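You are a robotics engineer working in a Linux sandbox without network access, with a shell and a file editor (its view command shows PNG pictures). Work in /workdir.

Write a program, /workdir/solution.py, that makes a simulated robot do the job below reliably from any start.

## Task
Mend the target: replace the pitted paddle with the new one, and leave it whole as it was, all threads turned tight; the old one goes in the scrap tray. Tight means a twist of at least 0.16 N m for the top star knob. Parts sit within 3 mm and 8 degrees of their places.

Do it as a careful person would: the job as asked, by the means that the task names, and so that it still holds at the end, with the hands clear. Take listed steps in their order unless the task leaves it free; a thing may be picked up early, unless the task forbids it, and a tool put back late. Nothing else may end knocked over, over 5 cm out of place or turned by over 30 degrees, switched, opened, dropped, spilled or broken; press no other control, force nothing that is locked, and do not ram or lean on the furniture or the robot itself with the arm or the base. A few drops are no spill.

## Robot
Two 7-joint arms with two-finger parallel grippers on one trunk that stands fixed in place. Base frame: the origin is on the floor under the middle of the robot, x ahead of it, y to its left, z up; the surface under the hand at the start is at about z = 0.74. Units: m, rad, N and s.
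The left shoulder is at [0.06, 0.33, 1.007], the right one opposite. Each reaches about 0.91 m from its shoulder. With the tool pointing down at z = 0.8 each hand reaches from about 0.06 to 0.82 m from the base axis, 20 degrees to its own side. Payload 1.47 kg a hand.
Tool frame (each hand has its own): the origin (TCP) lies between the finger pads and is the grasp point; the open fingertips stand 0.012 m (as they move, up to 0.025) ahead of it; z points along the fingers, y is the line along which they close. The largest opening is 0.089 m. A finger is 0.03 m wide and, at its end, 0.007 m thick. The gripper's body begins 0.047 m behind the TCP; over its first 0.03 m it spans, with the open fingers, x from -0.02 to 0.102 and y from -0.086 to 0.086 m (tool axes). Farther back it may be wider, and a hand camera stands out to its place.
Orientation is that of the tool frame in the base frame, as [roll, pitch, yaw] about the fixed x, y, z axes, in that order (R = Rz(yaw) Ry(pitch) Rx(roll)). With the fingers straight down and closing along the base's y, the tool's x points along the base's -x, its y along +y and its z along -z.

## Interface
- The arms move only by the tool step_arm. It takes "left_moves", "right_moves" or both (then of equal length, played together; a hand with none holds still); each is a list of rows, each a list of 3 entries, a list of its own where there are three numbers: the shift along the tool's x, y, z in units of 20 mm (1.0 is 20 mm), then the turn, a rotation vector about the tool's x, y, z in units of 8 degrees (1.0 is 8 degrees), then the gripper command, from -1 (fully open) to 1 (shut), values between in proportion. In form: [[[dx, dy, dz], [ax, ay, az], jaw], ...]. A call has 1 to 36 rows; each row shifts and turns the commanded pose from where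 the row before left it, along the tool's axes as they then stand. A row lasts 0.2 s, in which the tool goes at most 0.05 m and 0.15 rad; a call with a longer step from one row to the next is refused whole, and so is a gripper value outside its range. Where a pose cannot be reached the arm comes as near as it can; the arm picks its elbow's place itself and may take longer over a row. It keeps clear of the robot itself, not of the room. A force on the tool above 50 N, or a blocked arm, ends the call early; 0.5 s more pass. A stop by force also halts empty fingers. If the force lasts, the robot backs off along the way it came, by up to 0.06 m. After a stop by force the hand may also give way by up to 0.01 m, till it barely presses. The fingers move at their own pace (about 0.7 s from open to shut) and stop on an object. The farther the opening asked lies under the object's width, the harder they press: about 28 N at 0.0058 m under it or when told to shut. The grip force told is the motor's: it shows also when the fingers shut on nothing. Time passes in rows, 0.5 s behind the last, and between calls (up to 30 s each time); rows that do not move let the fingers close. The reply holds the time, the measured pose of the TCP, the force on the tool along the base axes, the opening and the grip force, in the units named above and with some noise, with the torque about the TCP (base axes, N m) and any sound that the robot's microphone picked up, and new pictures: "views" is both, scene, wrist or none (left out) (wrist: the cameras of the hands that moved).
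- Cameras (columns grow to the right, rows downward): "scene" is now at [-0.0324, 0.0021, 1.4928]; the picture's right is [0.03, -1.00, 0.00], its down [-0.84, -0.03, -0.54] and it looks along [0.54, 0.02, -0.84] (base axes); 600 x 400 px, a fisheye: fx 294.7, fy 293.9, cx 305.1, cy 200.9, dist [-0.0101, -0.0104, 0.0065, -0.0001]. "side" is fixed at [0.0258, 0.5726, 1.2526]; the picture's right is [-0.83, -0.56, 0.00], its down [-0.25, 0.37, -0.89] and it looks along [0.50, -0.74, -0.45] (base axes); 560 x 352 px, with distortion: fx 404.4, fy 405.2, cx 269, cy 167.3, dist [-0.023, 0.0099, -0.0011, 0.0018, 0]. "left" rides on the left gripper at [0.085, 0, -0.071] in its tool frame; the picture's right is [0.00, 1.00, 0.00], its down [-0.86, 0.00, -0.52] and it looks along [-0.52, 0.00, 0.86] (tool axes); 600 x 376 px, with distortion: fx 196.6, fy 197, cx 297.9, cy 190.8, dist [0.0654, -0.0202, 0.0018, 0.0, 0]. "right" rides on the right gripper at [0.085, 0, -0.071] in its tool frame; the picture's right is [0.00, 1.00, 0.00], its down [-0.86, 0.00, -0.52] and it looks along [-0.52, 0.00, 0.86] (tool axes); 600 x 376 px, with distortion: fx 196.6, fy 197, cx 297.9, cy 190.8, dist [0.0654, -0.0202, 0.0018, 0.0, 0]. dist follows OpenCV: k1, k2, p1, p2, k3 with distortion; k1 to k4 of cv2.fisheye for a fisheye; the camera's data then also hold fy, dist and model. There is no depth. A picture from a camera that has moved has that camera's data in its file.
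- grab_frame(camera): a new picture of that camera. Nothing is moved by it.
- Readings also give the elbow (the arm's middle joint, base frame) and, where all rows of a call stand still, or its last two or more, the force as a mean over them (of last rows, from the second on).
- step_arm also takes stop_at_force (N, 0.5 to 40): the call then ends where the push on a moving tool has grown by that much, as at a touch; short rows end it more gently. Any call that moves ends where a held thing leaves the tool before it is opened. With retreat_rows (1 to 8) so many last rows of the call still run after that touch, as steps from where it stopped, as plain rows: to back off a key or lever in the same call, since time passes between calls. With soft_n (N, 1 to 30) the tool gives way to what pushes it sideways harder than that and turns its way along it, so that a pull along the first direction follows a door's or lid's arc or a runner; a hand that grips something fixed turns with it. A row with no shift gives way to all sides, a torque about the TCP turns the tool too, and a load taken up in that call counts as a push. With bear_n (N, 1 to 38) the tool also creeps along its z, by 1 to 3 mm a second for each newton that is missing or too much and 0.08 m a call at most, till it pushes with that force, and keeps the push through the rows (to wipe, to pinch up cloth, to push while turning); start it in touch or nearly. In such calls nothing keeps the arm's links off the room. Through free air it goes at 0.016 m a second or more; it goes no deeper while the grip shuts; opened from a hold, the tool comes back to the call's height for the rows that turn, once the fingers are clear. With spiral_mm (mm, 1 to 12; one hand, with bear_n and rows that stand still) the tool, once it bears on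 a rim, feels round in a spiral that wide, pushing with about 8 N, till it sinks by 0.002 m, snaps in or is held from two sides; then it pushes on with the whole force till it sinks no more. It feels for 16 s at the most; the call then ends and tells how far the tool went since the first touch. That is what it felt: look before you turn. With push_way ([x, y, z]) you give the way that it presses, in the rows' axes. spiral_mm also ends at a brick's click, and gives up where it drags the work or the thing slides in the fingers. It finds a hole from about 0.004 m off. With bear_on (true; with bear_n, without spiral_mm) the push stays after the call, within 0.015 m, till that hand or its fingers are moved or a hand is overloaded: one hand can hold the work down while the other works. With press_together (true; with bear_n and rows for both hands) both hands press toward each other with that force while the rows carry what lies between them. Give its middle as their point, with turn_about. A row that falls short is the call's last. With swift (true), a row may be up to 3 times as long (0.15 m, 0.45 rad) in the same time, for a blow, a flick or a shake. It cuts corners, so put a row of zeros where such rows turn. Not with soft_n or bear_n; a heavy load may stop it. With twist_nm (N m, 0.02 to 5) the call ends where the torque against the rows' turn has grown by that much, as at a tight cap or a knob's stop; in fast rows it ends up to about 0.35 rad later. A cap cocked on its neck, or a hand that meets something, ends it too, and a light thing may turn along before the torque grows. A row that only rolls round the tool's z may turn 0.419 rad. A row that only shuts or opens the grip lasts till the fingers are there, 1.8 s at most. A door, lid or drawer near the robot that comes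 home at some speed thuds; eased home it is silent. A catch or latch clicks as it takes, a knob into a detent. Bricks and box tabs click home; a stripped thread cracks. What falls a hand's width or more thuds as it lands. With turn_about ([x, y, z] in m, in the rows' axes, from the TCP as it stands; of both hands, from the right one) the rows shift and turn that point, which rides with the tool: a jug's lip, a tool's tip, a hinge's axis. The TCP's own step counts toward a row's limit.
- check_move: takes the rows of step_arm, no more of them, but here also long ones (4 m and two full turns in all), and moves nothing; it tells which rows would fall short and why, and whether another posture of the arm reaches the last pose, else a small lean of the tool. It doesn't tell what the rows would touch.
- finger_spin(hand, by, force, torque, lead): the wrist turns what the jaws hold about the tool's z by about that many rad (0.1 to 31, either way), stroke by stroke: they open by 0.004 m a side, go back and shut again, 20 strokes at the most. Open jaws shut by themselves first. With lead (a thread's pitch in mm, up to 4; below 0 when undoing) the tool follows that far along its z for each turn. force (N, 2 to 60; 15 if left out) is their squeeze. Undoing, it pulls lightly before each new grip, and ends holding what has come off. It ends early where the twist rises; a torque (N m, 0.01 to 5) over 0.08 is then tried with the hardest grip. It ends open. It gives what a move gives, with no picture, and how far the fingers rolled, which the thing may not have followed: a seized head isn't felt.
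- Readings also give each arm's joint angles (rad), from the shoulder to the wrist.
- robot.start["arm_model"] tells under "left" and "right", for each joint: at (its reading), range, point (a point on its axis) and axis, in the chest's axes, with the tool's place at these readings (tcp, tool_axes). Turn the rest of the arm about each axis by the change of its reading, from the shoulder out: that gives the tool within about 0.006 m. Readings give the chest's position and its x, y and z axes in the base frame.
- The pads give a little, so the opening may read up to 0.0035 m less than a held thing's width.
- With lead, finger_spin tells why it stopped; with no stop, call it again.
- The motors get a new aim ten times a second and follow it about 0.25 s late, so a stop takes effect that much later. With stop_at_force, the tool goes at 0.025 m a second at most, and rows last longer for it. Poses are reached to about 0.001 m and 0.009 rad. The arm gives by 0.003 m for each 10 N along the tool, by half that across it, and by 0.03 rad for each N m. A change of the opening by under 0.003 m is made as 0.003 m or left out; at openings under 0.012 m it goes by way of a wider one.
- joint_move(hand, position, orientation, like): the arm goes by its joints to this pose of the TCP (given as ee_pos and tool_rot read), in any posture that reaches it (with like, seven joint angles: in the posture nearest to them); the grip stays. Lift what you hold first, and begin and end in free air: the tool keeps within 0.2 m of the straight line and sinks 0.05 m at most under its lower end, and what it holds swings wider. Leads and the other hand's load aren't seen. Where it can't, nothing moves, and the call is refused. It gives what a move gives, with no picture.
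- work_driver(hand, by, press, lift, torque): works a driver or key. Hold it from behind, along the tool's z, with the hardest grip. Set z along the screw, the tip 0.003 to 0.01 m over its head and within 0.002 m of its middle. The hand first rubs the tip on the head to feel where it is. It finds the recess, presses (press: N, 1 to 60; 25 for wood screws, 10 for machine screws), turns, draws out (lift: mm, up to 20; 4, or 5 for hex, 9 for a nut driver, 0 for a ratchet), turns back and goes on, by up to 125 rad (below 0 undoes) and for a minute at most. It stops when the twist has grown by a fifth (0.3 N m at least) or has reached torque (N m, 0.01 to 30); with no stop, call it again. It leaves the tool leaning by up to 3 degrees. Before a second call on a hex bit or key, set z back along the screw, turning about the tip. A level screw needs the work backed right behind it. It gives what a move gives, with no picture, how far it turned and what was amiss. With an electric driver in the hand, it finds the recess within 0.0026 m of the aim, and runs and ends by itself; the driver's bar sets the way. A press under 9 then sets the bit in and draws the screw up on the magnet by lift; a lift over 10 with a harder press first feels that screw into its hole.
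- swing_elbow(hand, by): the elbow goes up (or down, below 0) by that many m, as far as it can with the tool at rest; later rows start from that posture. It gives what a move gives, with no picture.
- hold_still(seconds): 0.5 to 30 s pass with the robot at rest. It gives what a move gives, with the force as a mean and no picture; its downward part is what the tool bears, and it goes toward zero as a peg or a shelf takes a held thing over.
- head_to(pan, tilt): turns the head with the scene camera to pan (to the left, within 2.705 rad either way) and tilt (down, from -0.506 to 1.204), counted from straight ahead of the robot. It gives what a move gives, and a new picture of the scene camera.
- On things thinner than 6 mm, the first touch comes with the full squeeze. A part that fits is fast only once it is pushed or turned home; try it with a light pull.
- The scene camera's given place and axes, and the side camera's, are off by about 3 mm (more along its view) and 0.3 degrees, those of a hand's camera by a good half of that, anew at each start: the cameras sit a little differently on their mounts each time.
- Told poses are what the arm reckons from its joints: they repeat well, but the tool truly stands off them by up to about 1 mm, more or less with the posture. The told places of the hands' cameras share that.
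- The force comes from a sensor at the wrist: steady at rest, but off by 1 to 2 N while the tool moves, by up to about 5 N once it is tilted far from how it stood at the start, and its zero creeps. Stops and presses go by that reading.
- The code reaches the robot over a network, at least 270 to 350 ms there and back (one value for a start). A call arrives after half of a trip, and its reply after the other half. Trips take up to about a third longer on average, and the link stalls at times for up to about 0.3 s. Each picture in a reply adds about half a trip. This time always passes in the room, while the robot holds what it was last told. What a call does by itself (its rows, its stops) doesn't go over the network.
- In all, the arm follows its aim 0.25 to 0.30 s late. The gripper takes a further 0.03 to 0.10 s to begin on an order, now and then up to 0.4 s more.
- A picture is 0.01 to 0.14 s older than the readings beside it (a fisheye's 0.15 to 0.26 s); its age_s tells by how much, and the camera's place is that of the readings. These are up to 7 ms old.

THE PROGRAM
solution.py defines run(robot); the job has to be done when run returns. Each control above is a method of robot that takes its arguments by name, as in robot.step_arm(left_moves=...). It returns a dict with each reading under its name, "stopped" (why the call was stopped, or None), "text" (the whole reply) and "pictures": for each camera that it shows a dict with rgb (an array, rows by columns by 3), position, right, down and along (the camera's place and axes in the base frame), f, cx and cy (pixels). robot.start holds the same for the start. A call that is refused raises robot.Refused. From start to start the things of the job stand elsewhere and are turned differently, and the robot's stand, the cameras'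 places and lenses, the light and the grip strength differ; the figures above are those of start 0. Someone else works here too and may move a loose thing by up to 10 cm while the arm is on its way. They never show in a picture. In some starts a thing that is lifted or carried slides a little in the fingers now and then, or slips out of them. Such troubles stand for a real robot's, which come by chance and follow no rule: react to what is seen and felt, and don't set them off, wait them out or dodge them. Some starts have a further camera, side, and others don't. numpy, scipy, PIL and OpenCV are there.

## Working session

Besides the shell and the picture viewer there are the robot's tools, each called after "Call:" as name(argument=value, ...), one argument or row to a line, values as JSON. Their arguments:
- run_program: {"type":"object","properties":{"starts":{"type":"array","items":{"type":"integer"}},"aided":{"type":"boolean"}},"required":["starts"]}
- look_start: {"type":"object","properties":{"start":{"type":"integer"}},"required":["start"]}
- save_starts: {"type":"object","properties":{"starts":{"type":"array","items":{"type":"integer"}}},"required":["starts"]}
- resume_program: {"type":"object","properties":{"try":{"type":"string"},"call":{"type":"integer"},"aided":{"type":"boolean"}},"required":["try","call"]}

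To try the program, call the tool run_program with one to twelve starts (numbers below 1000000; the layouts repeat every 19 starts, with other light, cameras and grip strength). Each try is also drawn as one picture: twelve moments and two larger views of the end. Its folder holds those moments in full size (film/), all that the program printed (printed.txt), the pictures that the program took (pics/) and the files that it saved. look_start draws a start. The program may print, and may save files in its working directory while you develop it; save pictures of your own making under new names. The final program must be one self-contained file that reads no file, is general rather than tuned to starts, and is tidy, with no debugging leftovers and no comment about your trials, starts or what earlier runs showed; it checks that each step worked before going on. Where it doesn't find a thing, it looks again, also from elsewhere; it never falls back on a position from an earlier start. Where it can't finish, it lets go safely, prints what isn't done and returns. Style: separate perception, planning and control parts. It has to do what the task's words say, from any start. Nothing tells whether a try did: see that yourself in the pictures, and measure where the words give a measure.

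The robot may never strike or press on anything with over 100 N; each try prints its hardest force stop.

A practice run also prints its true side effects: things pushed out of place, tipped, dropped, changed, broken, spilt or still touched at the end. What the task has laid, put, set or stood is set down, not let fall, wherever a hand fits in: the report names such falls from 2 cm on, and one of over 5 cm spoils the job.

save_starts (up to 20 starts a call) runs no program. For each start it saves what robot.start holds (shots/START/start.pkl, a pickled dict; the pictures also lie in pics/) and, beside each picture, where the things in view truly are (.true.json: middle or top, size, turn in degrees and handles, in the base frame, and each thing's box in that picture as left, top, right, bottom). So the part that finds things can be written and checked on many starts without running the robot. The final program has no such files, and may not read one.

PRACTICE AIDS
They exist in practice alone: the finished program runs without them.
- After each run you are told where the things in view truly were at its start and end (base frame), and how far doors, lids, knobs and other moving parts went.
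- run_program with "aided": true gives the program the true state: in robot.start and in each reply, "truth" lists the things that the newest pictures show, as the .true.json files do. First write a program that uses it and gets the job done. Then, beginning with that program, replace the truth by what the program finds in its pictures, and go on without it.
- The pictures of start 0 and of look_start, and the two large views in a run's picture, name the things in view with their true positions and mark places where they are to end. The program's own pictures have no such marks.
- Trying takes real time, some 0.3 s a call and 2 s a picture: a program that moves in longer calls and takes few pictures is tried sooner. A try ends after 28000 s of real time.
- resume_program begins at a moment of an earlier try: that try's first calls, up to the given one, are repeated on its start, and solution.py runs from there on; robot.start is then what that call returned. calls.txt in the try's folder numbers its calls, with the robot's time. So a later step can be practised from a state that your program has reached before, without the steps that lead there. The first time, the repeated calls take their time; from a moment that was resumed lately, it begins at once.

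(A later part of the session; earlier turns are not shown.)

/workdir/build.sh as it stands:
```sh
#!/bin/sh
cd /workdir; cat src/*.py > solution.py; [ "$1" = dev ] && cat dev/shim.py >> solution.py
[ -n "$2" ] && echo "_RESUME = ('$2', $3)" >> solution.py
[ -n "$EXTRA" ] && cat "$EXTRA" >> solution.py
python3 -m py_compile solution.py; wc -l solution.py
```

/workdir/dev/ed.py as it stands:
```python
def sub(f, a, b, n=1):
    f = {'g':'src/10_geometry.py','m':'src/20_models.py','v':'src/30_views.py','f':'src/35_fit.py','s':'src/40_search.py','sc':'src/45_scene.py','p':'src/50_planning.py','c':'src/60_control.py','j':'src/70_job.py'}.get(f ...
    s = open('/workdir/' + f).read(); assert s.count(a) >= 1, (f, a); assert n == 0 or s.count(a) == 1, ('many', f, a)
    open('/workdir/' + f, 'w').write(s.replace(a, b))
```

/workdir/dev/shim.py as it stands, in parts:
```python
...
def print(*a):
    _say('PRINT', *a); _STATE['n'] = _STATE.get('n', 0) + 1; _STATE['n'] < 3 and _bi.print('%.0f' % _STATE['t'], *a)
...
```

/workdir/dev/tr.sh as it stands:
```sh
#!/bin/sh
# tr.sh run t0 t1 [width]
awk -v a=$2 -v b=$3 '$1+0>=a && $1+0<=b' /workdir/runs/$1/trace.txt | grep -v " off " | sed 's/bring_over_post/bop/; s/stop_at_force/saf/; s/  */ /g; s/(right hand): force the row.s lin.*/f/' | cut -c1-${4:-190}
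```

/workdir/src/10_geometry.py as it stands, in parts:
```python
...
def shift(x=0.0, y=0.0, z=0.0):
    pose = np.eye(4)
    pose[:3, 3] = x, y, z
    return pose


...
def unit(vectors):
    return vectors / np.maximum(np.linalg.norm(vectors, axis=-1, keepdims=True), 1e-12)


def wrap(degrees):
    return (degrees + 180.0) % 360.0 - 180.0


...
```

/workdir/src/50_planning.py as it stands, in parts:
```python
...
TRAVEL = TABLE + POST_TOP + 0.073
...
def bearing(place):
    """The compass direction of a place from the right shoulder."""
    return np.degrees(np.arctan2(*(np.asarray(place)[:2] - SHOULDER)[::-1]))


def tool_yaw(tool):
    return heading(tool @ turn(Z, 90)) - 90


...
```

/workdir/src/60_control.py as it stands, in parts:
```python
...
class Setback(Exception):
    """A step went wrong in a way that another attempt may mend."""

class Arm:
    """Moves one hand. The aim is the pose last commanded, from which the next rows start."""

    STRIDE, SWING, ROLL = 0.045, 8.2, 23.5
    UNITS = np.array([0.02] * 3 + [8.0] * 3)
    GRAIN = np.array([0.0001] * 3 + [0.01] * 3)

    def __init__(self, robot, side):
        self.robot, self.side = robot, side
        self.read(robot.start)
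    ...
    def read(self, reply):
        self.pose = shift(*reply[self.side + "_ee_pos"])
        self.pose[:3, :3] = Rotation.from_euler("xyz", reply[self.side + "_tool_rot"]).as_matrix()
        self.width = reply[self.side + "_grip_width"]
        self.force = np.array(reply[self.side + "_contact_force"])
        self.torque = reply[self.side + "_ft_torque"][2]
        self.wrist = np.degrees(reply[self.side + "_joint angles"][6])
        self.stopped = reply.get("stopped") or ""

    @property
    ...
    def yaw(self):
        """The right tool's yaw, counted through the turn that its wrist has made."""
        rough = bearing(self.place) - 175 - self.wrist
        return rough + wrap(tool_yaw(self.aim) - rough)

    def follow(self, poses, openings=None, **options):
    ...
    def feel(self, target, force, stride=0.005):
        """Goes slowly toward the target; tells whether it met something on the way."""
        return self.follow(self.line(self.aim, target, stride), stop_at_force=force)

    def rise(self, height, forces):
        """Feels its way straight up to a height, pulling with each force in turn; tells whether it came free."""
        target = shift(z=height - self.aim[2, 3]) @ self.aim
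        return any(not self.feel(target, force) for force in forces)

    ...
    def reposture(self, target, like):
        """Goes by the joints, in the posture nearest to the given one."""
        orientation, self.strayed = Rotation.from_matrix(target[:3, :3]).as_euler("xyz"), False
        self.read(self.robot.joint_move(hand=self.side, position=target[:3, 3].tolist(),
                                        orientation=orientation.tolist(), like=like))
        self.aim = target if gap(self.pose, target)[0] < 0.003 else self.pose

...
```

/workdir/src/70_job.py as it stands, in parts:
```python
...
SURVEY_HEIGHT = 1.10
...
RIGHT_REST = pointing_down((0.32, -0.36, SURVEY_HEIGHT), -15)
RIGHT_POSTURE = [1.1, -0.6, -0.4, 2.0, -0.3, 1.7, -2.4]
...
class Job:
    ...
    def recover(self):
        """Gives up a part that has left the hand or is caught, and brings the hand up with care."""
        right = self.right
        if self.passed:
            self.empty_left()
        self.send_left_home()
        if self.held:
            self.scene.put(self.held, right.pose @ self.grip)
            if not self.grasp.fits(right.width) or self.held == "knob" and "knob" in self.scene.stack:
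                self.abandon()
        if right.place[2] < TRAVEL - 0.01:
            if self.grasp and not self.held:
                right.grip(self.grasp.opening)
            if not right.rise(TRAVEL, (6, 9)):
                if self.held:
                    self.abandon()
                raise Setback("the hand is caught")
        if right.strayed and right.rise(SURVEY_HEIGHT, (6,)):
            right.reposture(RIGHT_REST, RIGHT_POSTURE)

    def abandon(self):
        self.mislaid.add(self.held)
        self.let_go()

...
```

```bash
cd /workdir; grep -c "out of reach" runs/02[4-9]*/trace.txt | grep -v ":0"; grep -h "out of reach" runs/024*/trace.txt runs/027*/trace.txt| cut -c1-260 | head -20; dev/tr.sh 030_start60 253 290 230 | grep -v refine
```

```text
runs/027_start58/trace.txt:14
 329.4 #138 close_on.hover.move r 1  [ 0.206  -0.2295  0.8212] F [-0.2, 0.3, -0.2] Tz 0.0 w 0.0356 right hand out of reach, approached as far as the arm can: row 1 (row 1: joint 2, 4 at its end (1 is at the shoulder); short by 0.
 330.5 #139 close_on.hover.move r 1  [ 0.2063 -0.2291  0.8199] F [-0.6, 0.1, -0.2] Tz 0.01 w 0.0356 right hand out of reach, approached as far as the arm can: row 1 (row 1: joint 2, 4 at its end (1 is at the shoulder); short by 0.
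 365.3 #148 close_on.hover.move r 1  [ 0.1953 -0.2248  0.8339] F [-0.1, 0.1, -0.4] Tz 0.0 w 0.0356 right hand out of reach, approached as far as the arm can: row 1 (row 1: joint 2, 4 at its end (1 is at the shoulder); short by 0.
 395.8 #155 close_on.hover.move r 6  [ 0.1934 -0.2249  0.8357] F [-0.1, 0.1, -0.3] Tz -0.01 w 0.0356 right hand out of reach, approached as far as the arm can: row 6 (row 6: joint 2, 4 at its end (1 is at the shoulder); short by 0.
 402.4 #159 close_on.hover.move r 1  [ 0.1937 -0.2246  0.8336] F [-0.1, 0.3, -0.1] Tz -0.01 w 0.0444 right hand out of reach, approached as far as the arm can: row 1 (row 1: joint 2, 4 at its end (1 is at the shoulder); short by 0.
 432.5 #166 close_on.hover.move r 6  [ 0.1935 -0.224   0.8365] F [0.1, 0.5, -0.4] Tz -0.01 w 0.0356 right hand out of reach, approached as far as the arm can: row 6 (row 6: joint 2, 4 at its end (1 is at the shoulder); short by 0.
 433.6 #167 close_on.hover.move r 1  [ 0.194  -0.2244  0.8344] F [0.1, 0.2, -0.3] Tz 0.0 w 0.0352 right hand out of reach, approached as far as the arm can: row 1 (row 1: joint 2, 4 at its end (1 is at the shoulder); short by 0.
 437.4 #169 close_on.hover.move r 1  [ 0.1966 -0.2242  0.8316] F [0.2, 0.3, -0.4] Tz -0.01 w 0.0356 right hand out of reach, approached as far as the arm can: row 1 (row 1: joint 2, 4 at its end (1 is at the shoulder); short by 0.
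 468.8 #177 close_on.hover.move r 6  [ 0.1907 -0.2227  0.8406] F [-0.2, 0.1, -0.5] Tz 0.0 w 0.0444 right hand out of reach, approached as far as the arm can: row 6 (row 6: joint 2, 4 at its end (1 is at the shoulder); short by 0.
 469.9 #178 close_on.hover.move r 1  [ 0.1909 -0.2231  0.8406] F [0.0, 0.2, -0.4] Tz 0.0 w 0.0444 right hand out of reach, approached as far as the arm can: row 1 (row 1: joint 2, 4 at its end (1 is at the shoulder); short by 0.
 500.1 #185 close_on.hover.move r 6  [ 0.1929 -0.226   0.8452] F [0.3, 0.3, -0.4] Tz 0.01 w 0.0444 right hand out of reach, approached as far as the arm can: row 6 (row 6: joint 2, 4 at its end (1 is at the shoulder); short by 0.
 501.2 #186 close_on.hover.move r 1  [ 0.1929 -0.225   0.8429] F [0.0, 0.2, -0.3] Tz 0.0 w 0.0444 right hand out of reach, approached as far as the arm can: row 1 (row 1: joint 2, 4 at its end (1 is at the shoulder); short by 0.
 531.0 #193 close_on.hover.move r 6  [ 0.1916 -0.2257  0.8455] F [0.0, -0.1, -0.6] Tz 0.01 w 0.0444 right hand out of reach, approached as far as the arm can: row 6 (row 6: joint 2, 4 at its end (1 is at the shoulder); short by 0.
 532.0 #194 close_on.hover.move r 1  [ 0.1924 -0.2257  0.8434] F [0.0, 0.2, -0.5] Tz 0.0 w 0.0444 right hand out of reach, approached as far as the arm can: row 1 (row 1: joint 2, 4 at its end (1 is at the shoulder); short by 0.
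 253.8 #85 rise.<genexpr>.feel r 5 {'saf': 6} [ 0.2218 -0.1906 0.985 ] F [-0.2, 0.1, -0.6] Tz 0.01 w 0.0285 
 253.8 DROP yellow paddle [([0.265, -0.189, 0.759], 1.0, 8)] (0.225, -0.19)
 253.8 ===== put yellow True
 260.3 #87 look_near.view_from.travel r 25 [ 0.2815 -0.2591 0.9847] F [-0.1, 0.3, -0.4] Tz 0.01 w 0.0285 
 262.5 #89 look_near.view_from.travel r 4 [ 0.247 -0.1228 0.9849] F [0.0, 0.2, -0.7] Tz 0.01 w 0.0285 
 262.5 grasp upper sleeve back 0.151 cost 0.0 open 0.036 [0. 0. 0.0223] yaw 9 room 0.0090
 267.8 #91 close_on.go_above.travel r 6 [ 0.4786 -0.0618 0.9845] F [-0.1, 0.1, -0.7] Tz 0.01 w 0.0363 
 267.8 grasp upper sleeve back 0.153 cost 0.0 open 0.036 [0. 0. 0.0223] yaw 8 room 0.0092
 270.0 #93 close_on.hover.move r 3 [ 0.4764 -0.0606 0.9137] F [-0.2, 0.1, -0.3] Tz 0.01 w 0.0363 
 272.1 #94 close_on.reach_for.feel r 6 {'saf': 4} [ 0.4774 -0.0623 0.8838] F [0.0, 0.2, -0.2] Tz 0.01 w 0.0363 
 273.3 #95 close_on.reach_for.grip r 1 [ 0.4773 -0.0622 0.884 ] F [0.0, 0.1, -0.1] Tz 0.02 w 0.0168 
 277.0 #96 rise.<genexpr>.feel r 14 {'saf': 5} [ 0.477 -0.0623 0.9494] F [-0.2, 0.2, -0.6] Tz 0.02 w 0.0168 
 278.7 #97 lift.go_above.travel r 3 [ 0.4774 -0.0617 0.9859] F [0.1, 0.2, -0.7] Tz 0.01 w 0.0168 
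 283.6 #98 _put.go_above.travel r 36 [0.4338 0.008 0.9857] F [0.1, 0.4, -0.7] Tz 0.02 w 0.0168 right hand out of reach, approached as far as the arm can: row 20 (row 20: joint 1 at its end (1 is at the shoulder); short by 0.0
 285.4 #99 _put.go_above.travel r 4 [ 0.4242 -0.0053 0.9803] F [-0.1, 1.0, -0.3] Tz 0.07 w 0.0168 
 285.4 PRINT Trying to put sleeve: the right arm did not get where it was sent
```

```bash
cd /workdir; dev/tr.sh 030_start60 415 650 230 | grep -v "refine\|view_from" | head -70
```

```text
 416.9 #154 put_on.true_up.feel r 25 {'saf': 3} [ 0.4355 -0.0082 0.8618] F [0.0, 0.4, 0.0] Tz 0.01 w 0.0705 
 418.4 #155 put_on.true_up.grip r 1 [ 0.4354 -0.0083 0.8617] F [0.0, 0.4, 0.1] Tz 0.01 w 0.0132 
 419.7 #156 put_on.true_up.grip r 1 [ 0.4354 -0.0083 0.8617] F [0.0, 0.3, 0.1] Tz 0.01 w 0.0048 
 420.9 #157 put_on.true_up.grip r 1 [ 0.4354 -0.0083 0.8617] F [0.1, 0.3, 0.0] Tz 0.01 w 0.0201 
 423.1 #158 true_up.go_above.travel r 6 [ 0.4774 -0.0617 0.9849] F [0.0, 0.5, -0.1] Tz 0.01 w 0.0201 
 423.1 ===== put on the new paddle True
 423.1 PRINT Trying to put back the sleeve: there is no room to grip the upper sleeve
 530.5 PRINT Trying to put back the sleeve: there is no room to grip the upper sleeve
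 591.0 PRINT Trying to put back the sleeve: the right arm did not get where it was sent
 592.7 #231 rise.<genexpr>.feel r 24 {'saf': 6} [0.359 0.1216 1.0004] F [0.1, 0.4, 0.0] Tz 0.01 w 0.0201 right hand out of reach, approached as far as the arm can: row 4 (row 4: joint 1 at its end (1 is at the shoulder); short by 
 596.2 #232 recover.reposture r 0 [ 0.3196 -0.3604 1.1003] F [0.1, 0.3, 0.2] Tz 0.01 w 0.0201 
 641.8 PRINT Trying to put back the sleeve: the right arm did not get where it was sent
 643.5 #256 rise.<genexpr>.feel r 23 {'saf': 6} [0.3584 0.1229 1.0013] F [0.1, 0.4, -0.1] Tz 0.02 w 0.0201 right hand out of reach, approached as far as the arm can: row 4 (row 4: joint 1 at its end (1 is at the shoulder); short b
 647.8 #257 recover.reposture r 0 [ 0.3197 -0.3603 1.0999] F [0.3, 0.4, 0.0] Tz 0.02 w 0.0201 
```

```bash
cd /workdir; grep -h "out of reach" runs/030_start60/trace.txt | cut -c1-300; dev/tr.sh 030_start60 423 470 230 | head -50; python3 - <<'E'
import pickle
f=open('/workdir/runs/030_start60/rec.pkl','rb')
n=0
while True:
    try: name,kw,rep=pickle.load(f)
    except EOFError: break
    if isinstance(rep,dict) and 'out of reach' in rep.get('text',''):
        print(n, rep['stopped'], rep['right_joint angles'], [l for l in rep['text'].split('\n') if 'out of reach' in l])
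    if n==0: print([(j['range']) for j in rep['arm_model']['right']['joints']] if 'joints' in rep['arm_model']['right'] else rep['arm_model']['right'])
    n+=1
E
```

```text
 283.6 #98 _put.go_above.travel r 36  [0.4338 0.008  0.9857] F [0.1, 0.4, -0.7] Tz 0.02 w 0.0168 right hand out of reach, approached as far as the arm can: row 20 (row 20: joint 1 at its end (1 is at the shoulder); short by 0.0
 290.8 #100 rise.<genexpr>.feel r 24 {'stop_at_force': 6} [ 0.426  -0.0064  1.0864] F [0.1, 0.4, -0.6] Tz 0.04 w 0.0168 right hand out of reach, approached as far as the arm can: row 22 (row 22: joint 1 at its end (1 is at the shoulder); short by 0.0
 591.0 #230 look_near.view_from.travel r 4  [0.3571 0.1236 0.9849] F [0.4, 0.2, 0.2] Tz 0.01 w 0.0201 right hand out of reach, approached as far as the arm can: row 4 (row 4: joint 1 at its end (1 is at the shoulder); short by 0.035
 592.7 #231 rise.<genexpr>.feel r 24 {'stop_at_force': 6} [0.359  0.1216 1.0004] F [0.1, 0.4, 0.0] Tz 0.01 w 0.0201 right hand out of reach, approached as far as the arm can: row 4 (row 4: joint 1 at its end (1 is at the shoulder); short by 0.004
 641.8 #255 look_near.view_from.travel r 4  [0.3573 0.1231 0.9857] F [0.2, 0.2, 0.0] Tz 0.02 w 0.0201 right hand out of reach, approached as far as the arm can: row 4 (row 4: joint 1 at its end (1 is at the shoulder); short by 0.036
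 643.5 #256 rise.<genexpr>.feel r 23 {'stop_at_force': 6} [0.3584 0.1229 1.0013] F [0.1, 0.4, -0.1] Tz 0.02 w 0.0201 right hand out of reach, approached as far as the arm can: row 4 (row 4: joint 1 at its end (1 is at the shoulder); short by 0.005
 789.1 #328 look_near.view_from.travel r 4  [0.3519 0.1247 0.9858] F [-0.1, 0.9, -0.5] Tz 0.02 w 0.0201 right hand out of reach, approached as far as the arm can: row 3 (row 3: joint 1 at its end (1 is at the shoulder); short by 0.003
 791.6 #329 rise.<genexpr>.feel r 23 {'stop_at_force': 6} [0.3546 0.1232 1.0005] F [0.3, 0.2, -0.4] Tz 0.02 w 0.0201 right hand out of reach, approached as far as the arm can: row 4 (row 4: joint 1 at its end (1 is at the shoulder); short by 0.004
 836.1 #353 look_near.view_from.travel r 4  [0.3502 0.1246 0.985 ] F [-0.7, 0.8, -0.3] Tz 0.01 w 0.0201 right hand out of reach, approached as far as the arm can: row 3 (row 3: joint 1 at its end (1 is at the shoulder); short by 0.003
 838.6 #354 rise.<genexpr>.feel r 24 {'stop_at_force': 6} [0.3549 0.1236 1.0002] F [0.1, 0.2, -0.3] Tz 0.01 w 0.0201 right hand out of reach, approached as far as the arm can: row 4 (row 4: joint 1 at its end (1 is at the shoulder); short by 0.004
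 884.2 #378 look_near.view_from.travel r 4  [0.3523 0.1253 0.9866] F [-0.2, 0.2, 0.1] Tz 0.01 w 0.0201 right hand out of reach, approached as far as the arm can: row 4 (row 4: joint 1 at its end (1 is at the shoulder); short by 0.034
 885.7 #379 rise.<genexpr>.feel r 23 {'stop_at_force': 6} [0.355 0.125 0.997] F [0.0, 0.1, -0.1] Tz 0.01 w 0.0201 right hand out of reach, approached as far as the arm can: row 3 (row 3: joint 1 at its end (1 is at the shoulder); short by 0.004
 423.1 #158 true_up.go_above.travel r 6 [ 0.4774 -0.0617 0.9849] F [0.0, 0.5, -0.1] Tz 0.01 w 0.0201 
 423.1 refine new paddle 1 0.98 at [ 0.478 -0.062 0.838] err [0.3 0.8 2.1] yaw 129.0/129 tilt 0.5/3
 423.1 ===== put on the new paddle True
 423.1 PRINT Trying to put back the sleeve: there is no room to grip the upper sleeve
 440.8 #160 survey.view_from.travel r 8 [ 0.3208 -0.3598 1.1008] F [0.1, 0.3, 0.0] Tz 0.01 w 0.0201 
 444.9 #162 survey.view_from.travel r 9 [ 0.3302 -0.0008 1.1002] F [0.1, 0.5, 0.1] Tz 0.02 w 0.0201 
 450.8 #164 survey.view_from.travel r 22 [ 0.5401 -0.0607 1.1011] F [-0.1, 0.4, 0.3] Tz 0.0 w 0.0201 
 454.8 #166 survey.view_from.travel r 9 [ 0.5505 -0.4185 1.0994] F [0.0, 0.5, 0.0] Tz 0.01 w 0.0201 
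 460.9 #168 look_near.view_from.travel r 16 [ 0.3095 -0.5776 0.9857] F [0.2, 0.4, 0.0] Tz 0.01 w 0.0201 
 463.9 #170 look_near.view_from.travel r 4 [ 0.4224 -0.4972 0.9851] F [0.1, 0.5, 0.1] Tz 0.01 w 0.0201 
 463.9 refine upper sleeve 2 0.00 at [ 0.478 -0.061 0.861] err [-0.1 0.6 48.2] yaw 82.2/-51 tilt 0.0/2
 463.9 refine upper sleeve 2 0.00 at [ 0.478 -0.061 0.922] err [ -0.1 0.6 109.2] yaw 82.2/-51 tilt 0.0/2
 463.9 refine upper sleeve 2 0.26 at [ 0.487 -0.628 0.75 ] err [ 8.6 -566.4 -62.9] yaw 140.0/-51 tilt 0.7/2
 463.9 refine upper sleeve 2 0.25 at [ 0.487 -0.627 0.752] err [ 8.9 -564.6 -60.6] yaw 79.6/-51 tilt 2.0/2
 463.9 refine upper sleeve 2 0.07 at [ 0.434 -0.717 0.751] err [ -44.4 -654.8 -62. ] yaw 50.0/-51 tilt 0.6/2
 463.9 refine upper sleeve 2 0.06 at [ 0.432 -0.718 0.75 ] err [ -46.5 -656.1 -63.2] yaw -0.0/-51 tilt 0.4/2
 463.9 refine upper sleeve 2 0.45 at [ 0.49 -0.624 0.747] err [ 11.8 -562. -66. ] yaw -153.8/-51 tilt 92.3/2
 463.9 refine upper sleeve 2 0.27 at [ 0.568 -0.674 0.751] err [ 89.9 -612. -62.4] yaw -116.8/-51 tilt 91.2/2
 463.9 refine upper sleeve 2 0.47 at [ 0.487 -0.623 0.749] err [ 9.4 -561.3 -63.8] yaw 32.9/-51 tilt 86.5/2
 463.9 refine upper sleeve 2 0.36 at [ 0.572 -0.673 0.749] err [ 94.1 -611.3 -63.7] yaw -6.1/-51 tilt 87.1/2
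 467.7 #172 look_near.view_from.travel r 4 [ 0.3101 -0.5779 0.9852] F [0.4, 0.5, 0.2] Tz 0.01 w 0.0201 
{'at': [1.15244, -0.59219, -0.44366, 1.97781, -0.24365, 1.70274, -2.39721], 'range': [[-3.05433, 3.05433], [-2.02458, 2.05949], [-3.05433, 3.05433], [-0.05236, 3.15905], [-3.05433, 3.05433], [-1.65806, 3.10669], [-3.05433, 3.05433]], 'point': [[0.06, -0.33, 0.0], [0.06, -0.33, 0.0], [-0.0064, -0.4794, 0.2431], [0.0301, -0.4526, 0.2696], [0.2852, -0.2436, 0.3901], [0.2852, -0.2436, 0.3901], [0.3413, -0.1919, 0.2934]], 'axis': [[0.0, 0.0, 1.0], [-0.9137, 0.4063, 0.0], [-0.2268, -0.51, 0.8297], [-0.6806, 0.6924, 0.2396], [0.7295, 0.6706, 0.1344], [-0.6768, 0.7362, 0.0006], [0.0017, 0.0023, -1.0]], 'slides': [False, False, False, False, False, False, False], 'tcp': [0.3416, -0.1916, 0.1436], 'tool_axes': [[-1.0, 0.001, -0.0017], [0.001, 1.0, 0.0024], [0.0017, 0.0023, -1.0]]}
98 None [3.06, -1.044, -1.543, 1.335, -0.915, 2.035, 0.426] ['right hand out of reach, approached as far as the arm can: row 20 (row 20: joint 1 at its end (1 is at the shoulder); short by 0.004 m and 0.052 rad)']
100 None [3.065, -0.885, -1.665, 1.035, -0.501, 2.122, 0.709] ['right hand out of reach, approached as far as the arm can: row 22 (row 22: joint 1 at its end (1 is at the shoulder); short by 0.004 m and 0.0 rad)']
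230 None [3.063, -0.834, -1.597, 1.642, -0.836, 1.503, -2.196] ['right hand out of reach, approached as far as the arm can: row 4 (row 4: joint 1 at its end (1 is at the shoulder); short by 0.035 m and 0.0 rad)']
231 None [3.065, -0.747, -1.642, 1.618, -0.749, 1.487, -2.25] ['right hand out of reach, approached as far as the arm can: row 4 (row 4: joint 1 at its end (1 is at the shoulder); short by 0.004 m and 0.0 rad)']
255 None [3.063, -0.794, -1.627, 1.646, -0.798, 1.478, -2.211] ['right hand out of reach, approached as far as the arm can: row 4 (row 4: joint 1 at its end (1 is at the shoulder); short by 0.036 m and 0.0 rad)']
256 None [3.067, -0.756, -1.634, 1.616, -0.757, 1.492, -2.239] ['right hand out of reach, approached as far as the arm can: row 4 (row 4: joint 1 at its end (1 is at the shoulder); short by 0.005 m and 0.0 rad)']
328 None [3.06, -0.794, -1.616, 1.658, -0.799, 1.473, -2.215] ['right hand out of reach, approached as far as the arm can: row 3 (row 3: joint 1 at its end (1 is at the shoulder); short by 0.003 m and 0.0 rad)']
329 None [3.065, -0.81, -1.585, 1.62, -0.813, 1.527, -2.215] ['right hand out of reach, approached as far as the arm can: row 4 (row 4: joint 1 at its end (1 is at the shoulder); short by 0.004 m and 0.0 rad)']
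353 None [3.058, -0.801, -1.611, 1.662, -0.805, 1.477, -2.215] ['right hand out of reach, approached as far as the arm can: row 3 (row 3: joint 1 at its end (1 is at the shoulder); short by 0.003 m and 0.0 rad)']
354 None [3.065, -0.81, -1.585, 1.62, -0.815, 1.525, -2.211] ['right hand out of reach, approached as far as the arm can: row 4 (row 4: joint 1 at its end (1 is at the shoulder); short by 0.004 m and 0.0 rad)']
378 None [3.058, -0.815, -1.599, 1.656, -0.822, 1.485, -2.197] ['right hand out of reach, approached as far as the arm can: row 4 (row 4: joint 1 at its end (1 is at the shoulder); short by 0.034 m and 0.0 rad)']
379 None [3.054, -0.759, -1.628, 1.641, -0.761, 1.464, -2.229] ['right hand out of reach, approached as far as the arm can: row 3 (row 3: joint 1 at its end (1 is at the shoulder); short by 0.004 m and 0.017 rad)']
```

```bash
cd /workdir; cat > dev/joints.py <<'E'
import pickle,sys,glob,numpy as np
np.set_printoptions(precision=2,suppress=True,linewidth=200)
for d in sorted(sum((glob.glob('/workdir/runs/%s_*'%a) for a in sys.argv[1:]),[])):
    try: f=open(d+'/rec.pkl','rb')
    except Exception: continue
    J=[];P=[]
    while True:
        try: name,kw,rep=pickle.load(f)
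        except Exception: break
        if isinstance(rep,dict) and 'right_joint angles' in rep: J.append(rep['right_joint angles']);P.append(rep['right_ee_pos'])
    J=np.array(J);i=J[:,0].argmax()
    print(d[-12:],'min',J.min(0),'max',J.max(0),'at',np.array(P[i]),J[i])
E
python3 dev/joints.py 024 027
```

```text
/024_start15 min [-0.1  -0.95 -0.88  1.31 -0.44  0.43 -2.92] max [1.22 0.56 0.47 2.63 0.36 1.76 2.81] at [ 0.33 -0.    1.1 ] [ 1.22 -0.18 -0.29  1.84 -0.05  1.47 -2.21]
/024_start17 min [-0.63 -0.94 -0.78  1.1  -0.7   0.51 -2.88] max [1.31 0.77 1.2  2.55 0.33 1.76 2.23] at [ 0.39 -0.25  1.09] [ 1.31 -0.73 -0.72  2.12 -0.46  1.61 -2.43]
s/024_start2 min [-0.16 -0.95 -0.78  1.3  -0.44  0.49 -2.88] max [1.21 0.51 0.9  2.93 0.43 1.77 2.97] at [ 0.33 -0.    1.1 ] [ 1.21 -0.18 -0.29  1.84 -0.05  1.47 -2.21]
/024_start22 min [ 0.02 -0.94 -0.88  1.3  -0.44  0.44 -3.05] max [1.22 0.39 0.44 2.97 0.17 1.75 2.99] at [ 0.35 -0.16  1.15] [ 1.22 -0.5  -0.48  1.91 -0.23  1.69 -2.38]
/024_start23 min [ 0.04 -1.36 -1.92  0.88 -1.43  0.31 -2.83] max [2.5  0.67 0.38 2.61 0.52 1.78 2.6 ] at [ 0.53 -0.12  0.78] [ 2.5  -0.97 -1.92  1.99 -1.11  1.06 -1.68]
/024_start27 min [ 0.07 -0.95 -1.07  0.88 -0.47  0.42 -2.91] max [1.49 0.78 0.43 2.72 0.52 1.77 2.24] at [ 0.48 -0.11  0.99] [ 1.49 -0.02 -1.    2.   -0.02  1.15  0.8 ]
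/024_start32 min [-0.73 -0.95 -0.78  1.29 -0.94  0.56 -2.9 ] max [1.37 0.94 1.75 2.56 0.28 1.75 3.  ] at [ 0.4  -0.22  1.1 ] [ 1.37 -0.62 -0.75  2.04 -0.41  1.58 -2.44]
/024_start38 min [ 0.01 -0.94 -2.    1.3  -0.51  0.34 -3.02] max [1.81 0.55 0.51 2.66 0.3  1.75 3.01] at [ 0.44 -0.37  0.77] [ 1.81 -0.2  -2.    2.65 -0.44  0.34 -2.73]
s/024_start5 min [ 0.01 -0.94 -0.84  1.23 -0.44  0.5  -2.89] max [1.21 0.84 0.58 2.26 0.52 1.81 2.15] at [ 0.33 -0.    1.1 ] [ 1.21 -0.18 -0.29  1.85 -0.05  1.47 -2.21]
/024_start55 min [-0.75 -0.94 -0.78  1.3  -0.69  0.41 -3.06] max [1.21 0.79 1.33 2.89 0.38 1.8  2.22] at [ 0.33 -0.    1.1 ] [ 1.21 -0.18 -0.29  1.84 -0.05  1.48 -2.21]
s/024_start7 min [ 0.53 -1.77 -2.21  1.3  -1.58  0.61 -3.02] max [2.94 1.29 0.14 2.9  1.15 2.21 2.77] at [0.48 0.05 0.98] [ 2.94 -1.05 -1.5   1.48 -1.05  1.68 -2.09]
s/024_start8 min [ 0.07 -0.95 -0.78  1.3  -0.44  0.41 -2.89] max [1.22 0.73 0.45 2.73 0.18 1.76 2.24] at [ 0.33 -0.    1.1 ] [ 1.22 -0.18 -0.3   1.84 -0.05  1.47 -2.21]
/027_start57 min [ 0.   -0.94 -2.09  1.16 -0.47  0.34 -3.02] max [1.9  0.66 0.59 2.66 0.29 1.76 2.94] at [ 0.44 -0.37  0.77] [ 1.9  -0.2  -2.09  2.63 -0.43  0.34 -2.73]
/027_start58 min [-0.12 -2.02 -1.22  1.3  -1.35  0.41 -3.  ] max [2.25 0.58 0.44 3.17 0.43 2.2  2.31] at [ 0.28 -0.14  0.99] [ 2.25 -1.47 -0.85  2.45 -0.91  1.92 -1.55]
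/027_start60 min [ 0.08 -0.94 -0.79  1.3  -0.44  0.46 -3.06] max [1.21 0.4  0.61 2.98 0.26 1.75 3.06] at [ 0.33 -0.    1.1 ] [ 1.21 -0.18 -0.29  1.85 -0.05  1.47 -2.21]
/027_start61 min [-1.23 -1.26 -2.68  1.3  -0.68  0.56 -3.07] max [3.05 1.42 0.66 2.7  1.26 2.04 2.56] at [ 0.39 -0.18  0.98] [ 3.05  0.43 -2.68  2.37  0.21  1.15 -3.06]
/027_start63 min [-0.96 -0.94 -0.83  1.3  -0.49  0.41 -3.01] max [1.29 0.43 1.25 2.8  0.59 1.82 2.62] at [ 0.36 -0.3   1.13] [ 1.29 -0.87 -0.64  2.05 -0.49  1.82 -2.42]
/027_start66 min [-2.   -0.95 -0.77  1.21 -1.17  0.46 -3.07] max [1.23 1.22 2.67 2.61 0.76 1.77 3.06] at [ 0.36 -0.16  1.17] [ 1.23 -0.46 -0.48  1.81 -0.21  1.74 -2.39]
/027_start67 min [ 0.08 -0.94 -0.83  0.92 -0.44  0.54 -2.88] max [1.46 0.81 0.64 2.29 0.56 1.76 2.7 ] at [ 0.41 -0.21  1.09] [ 1.46 -0.62 -0.81  2.01 -0.43  1.58 -2.39]
/027_start68 min [-0.17 -0.95 -0.87  1.29 -0.52  0.5  -3.02] max [1.56 0.68 0.56 2.29 0.51 1.75 3.01] at [ 0.42 -0.25  1.13] [ 1.56 -0.7  -0.87  1.89 -0.52  1.72 -2.4 ]
/027_start69 min [ 0.1  -0.95 -1.25  0.94 -0.45  0.45 -3.02] max [1.5  0.95 0.43 2.55 0.53 1.75 2.53] at [ 0.53 -0.1   0.94] [ 1.5   0.51 -1.25  1.83  0.53  1.2   0.51]
/027_start71 min [-0.2  -1.39 -1.83  1.31 -1.1   0.34 -3.04] max [2.34 0.32 0.14 2.88 0.21 1.83 2.85] at [ 0.34 -0.15  0.77] [ 2.34 -0.2  -1.83  2.6  -0.3   0.68 -2.88]
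/027_start73 min [-0.05 -0.94 -0.82  1.3  -0.44  0.48 -2.92] max [1.2  0.45 0.63 2.62 0.26 1.75 2.06] at [ 0.33 -0.    1.1 ] [ 1.2  -0.18 -0.29  1.84 -0.05  1.48 -2.21]
/027_start75 min [ 0.02 -1.38 -1.46  1.29 -1.27  0.43 -2.83] max [2.39 0.61 0.25 2.9  0.25 1.85 2.77] at [ 0.39 -0.1   0.99] [ 2.39 -1.33 -1.06  2.12 -1.09  1.85 -1.99]
```

```bash
cd /workdir; cat dev/ed.py; cat > /tmp/e1.py <<'E'
exec(open('/workdir/dev/ed.py').read())
sub('c', '''class Arm:
''', '''OUT_OF_REACH = "out of reach"


class Arm:
''')
sub('c', '''        self.wrist = np.degrees(reply[self.side + "_joint angles"][6])
        self.stopped = reply.get("stopped") or ""
''', '''        self.joints = np.degrees(reply[self.side + "_joint angles"])
        self.stopped = reply.get("stopped") or (OUT_OF_REACH if OUT_OF_REACH in reply.get("text", "") else "")
''')
sub('c', '''        rough = bearing(self.place) - 175 - self.wrist
        return rough + wrap(tool_yaw(self.aim) - rough)
''', '''        rough = bearing(self.place) - 175 - self.joints[6]
        return rough + wrap(tool_yaw(self.aim) - rough)

    @property
    def contorted(self):
        """Whether the shoulder has wound itself far toward the ends of its joints."""
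        return np.abs(self.joints[[0, 2]]).max() > 100
''')
sub('j', '''            if not right.rise(TRAVEL, (6, 9)):
                if self.held:
                    self.abandon()
                raise Setback("the hand is caught")
        if right.strayed and right.rise(SURVEY_HEIGHT, (6,)):
            right.reposture(RIGHT_REST, RIGHT_POSTURE)
''', '''            if not right.rise(TRAVEL, (6, 9)) and right.stopped != OUT_OF_REACH:
                if self.held:
                    self.abandon()
                raise Setback("the hand is caught")
        if right.strayed or right.contorted:
            self.unwind()

    def unwind(self):
        """Draws the right hand up and inward, and gives the arm its usual posture again."""
        right = self.right
        inward = 0.1 * unit((RIGHT_REST - right.aim)[:2, 3])
        if not right.feel(shift(*inward, SURVEY_HEIGHT - right.aim[2, 3]) @ right.aim, 6):
            right.reposture(RIGHT_REST, RIGHT_POSTURE)
''')
E
python3 /tmp/e1.py; grep -n "\.wrist\b" src/*.py; python3 - <<'E'
import pickle
for d in ('027_start61','024_start7','024_start23'):
    f=open('/workdir/runs/%s/rec.pkl'%d,'rb'); n=0; out=[]
    while True:
        try: name,kw,rep=pickle.load(f)
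        except EOFError: break
        if isinstance(rep,dict) and 'right_joint angles' in rep and n%6==0: out.append('%d:%.1f/%.1f/%.1f'%(rep['time_s'],*rep['right_joint angles'][:3]))
        n+=1
    print(d,' '.join(out))
E
grep "=====" runs/027_start61/trace.txt
```

```text
def sub(f, a, b, n=1):
    f = {'g':'src/10_geometry.py','m':'src/20_models.py','v':'src/30_views.py','f':'src/35_fit.py','s':'src/40_search.py','sc':'src/45_scene.py','p':'src/50_planning.py','c':'src/60_control.py','j':'src/70_job.py'}.get(f, f)
    s = open('/workdir/' + f).read(); assert s.count(a) >= 1, (f, a); assert n == 0 or s.count(a) == 1, ('many', f, a)
    open('/workdir/' + f, 'w').write(s.replace(a, b))
027_start61 0:-1.2/-0.6/0.7 58:1.6/-0.6/-1.0 82:1.5/-0.6/-1.0 97:1.5/-0.6/-1.0 121:1.5/-0.6/-0.9 137:1.5/-0.6/-0.9 161:1.4/-0.5/-0.9 171:1.6/0.4/-1.3 197:2.0/1.4/-2.0 207:2.5/1.3/-1.8 218:2.5/1.2/-2.2 229:2.2/0.9/-2.0 239:1.3/0.8/-1.2 251:2.6/0.5/-2.3 264:2.6/0.5/-2.3 275:1.9/0.6/-1.1 284:1.5/0.6/-1.6 293:1.4/0.9/-1.2 305:2.6/0.5/-2.3 323:2.5/0.5/-2.2 344:3.0/0.4/-2.7 364:2.9/0.3/-2.5 378:2.3/1.4/-2.3 387:2.5/1.2/-1.6 396:2.2/1.0/-2.0 414:1.5/1.1/-1.3 455:2.0/1.2/-2.0 492:2.1/1.2/-2.0 529:2.2/0.9/-2.0 545:3.0/0.3/-2.6 555:2.8/0.4/-2.4 567:1.2/-0.5/-0.7
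024_start7 0:1.1/-0.6/-0.4 55:1.4/-0.3/-0.7 74:0.9/-0.2/-0.2 95:1.4/-0.3/-0.7 114:0.8/-0.2/-0.2 134:1.3/-0.2/-0.6 153:0.7/-0.2/-0.0 176:2.6/-0.5/-2.1 190:2.1/1.3/-2.0 211:2.4/0.9/-1.5 219:2.4/0.6/-1.8 229:1.6/0.5/-1.3 251:2.1/-0.4/-1.4 262:1.9/0.5/-1.0 272:2.2/0.2/-1.3 283:1.2/-0.5/-0.7 292:1.2/-0.8/-0.5 309:2.0/-1.4/-0.9 319:1.8/-1.6/-1.5 331:2.6/-0.8/-1.4 344:2.6/-0.7/-1.4 354:2.5/-0.8/-1.4 372:2.2/-0.8/-1.4 392:2.7/-0.7/-1.7 420:2.9/-0.9/-2.0 434:2.3/-1.3/-1.3 447:1.8/-0.3/-0.7 456:1.7/0.3/-0.6 465:1.6/-0.4/-0.9 477:1.6/-0.3/-0.9 491:2.4/-1.2/-1.6 501:2.4/-1.1/-1.3 519:1.8/-0.4/-1.0 554:1.0/-0.2/-0.3 588:0.7/-0.2/0.0 616:0.9/-0.2/-0.2 625:0.9/-0.2/-0.2 635:0.7/-0.2/-0.0
024_start23 0:1.3/-0.9/-0.7 74:1.9/-1.1/-1.1 89:1.9/-1.1/-1.1 114:1.9/-1.0/-1.1 130:1.9/-1.0/-1.1 154:1.9/-1.0/-1.1 170:1.9/-1.0/-1.1 187:2.4/-0.8/-1.5 198:2.5/-1.0/-1.9 212:1.1/-0.4/-0.7 233:1.2/-0.1/-0.3 242:1.1/-0.3/-0.6 253:1.1/-0.1/-0.8 277:1.6/-0.5/-1.2 290:1.7/-0.1/-0.9 317:1.7/0.1/-0.9 327:1.3/0.5/-1.0 337:1.5/0.2/-1.3 359:1.7/-0.8/-1.3 378:2.0/-1.4/-1.6 387:1.9/-1.2/-1.1 407:1.9/-1.2/-1.3 422:1.1/-0.1/-0.2 431:1.1/-0.4/-0.2 446:1.0/-0.3/-0.5 463:0.8/0.5/-0.4 505:0.3/-0.3/0.1 538:0.1/-0.3/0.3 579:0.2/-0.3/0.2 595:0.7/-0.3/-0.2 605:0.6/-0.3/-0.2 615:0.6/-0.4/-0.2
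  37.0 ===== find the target and the new paddle True
 184.4 ===== unscrew the knob True
 218.2 ===== take off the yellow paddle True
 246.6 ===== take off the sleeve True
 280.6 ===== put the pitted paddle in the scrap tray True
 325.3 ===== put on the new paddle True
 369.7 ===== put back the sleeve True
 404.4 ===== put back the yellow paddle True
 556.8 ===== screw the knob on tight True
 559.5 ===== check the scrap tray True
 571.0 ===== check the target True
 578.0 ===== let go and draw back True
```

```bash
cd /workdir; cat > /tmp/e1.py <<'E'
exec(open('/workdir/dev/ed.py').read())
sub('j', '''        inward = 0.1 * unit((RIGHT_REST - right.aim)[:2, 3])
''', '''        inward = (RIGHT_REST - right.aim)[:2, 3] / 4
''')
E
python3 /tmp/e1.py; sed -n 1,16p src/60_control.py; ./build.sh dev; cat dev/sum.py
```

```text
# ============================================================================
# Control: one arm
# ============================================================================

class Setback(Exception):
    """A step went wrong in a way that another attempt may mend."""


OUT_OF_REACH = "out of reach"


class Arm:
    """Moves one hand. The aim is the pose last commanded, from which the next rows start."""

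2027 solution.py
import sys,re,glob,pickle,numpy as np
for d in sorted(glob.glob('/workdir/runs/%s_start*'%sys.argv[1]),key=lambda d:int(d.split('start')[-1])):
    L=open(d+'/trace.txt').read().split('\n'); T='\n'.join(L); n=int(d.split('start')[-1])
    tz=[re.search(r'Tz (\S+)',l).group(1) for l in L if 'screw_on.tighten r 4' in l]
    F=[np.hypot(*map(float,re.search(r'F \[([^,]*), ([^,]*),',l).groups())) for l in L if re.search(r'(screw_on|unscrew) r',l)]
    print('%d (L%d)'%(n,n%19),'ok' if 'check the target True' in T else 'FAIL','t',L[-2].split()[0],'cpu',L[-2].split()[-1],'seek',T.count('seek_hole'),'Tz',tz[-1:], len(tz),'side %.1f'%max(F or [0]),'heard',re.findall(r'heard: (\w+)',T), 'NONE' if 'NONE' in T else '', 'CRASH' if 'CRASH' in T else '')
    for l in L:
        if 'PRINT' in l: print('    ',l.replace('PRINT Trying to','').strip()[:130])
        m=re.search(r'grip_on (.*) change \[([^\]]*)\] share (\S+) .* err \[([^\]]*)\]',l)
        if m:
            c=np.abs(np.array(m.group(2).split(),float)); e=np.abs(np.array(m.group(4).split(),float))
            if c[:3].max()>3 or c[3:].max()>(3.5 if 'knob' not in l else 99) or e.max()>2.6 or float(m.group(3))<0.6: print('    ',re.sub(r' +',' ',l).strip()[:170])
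```

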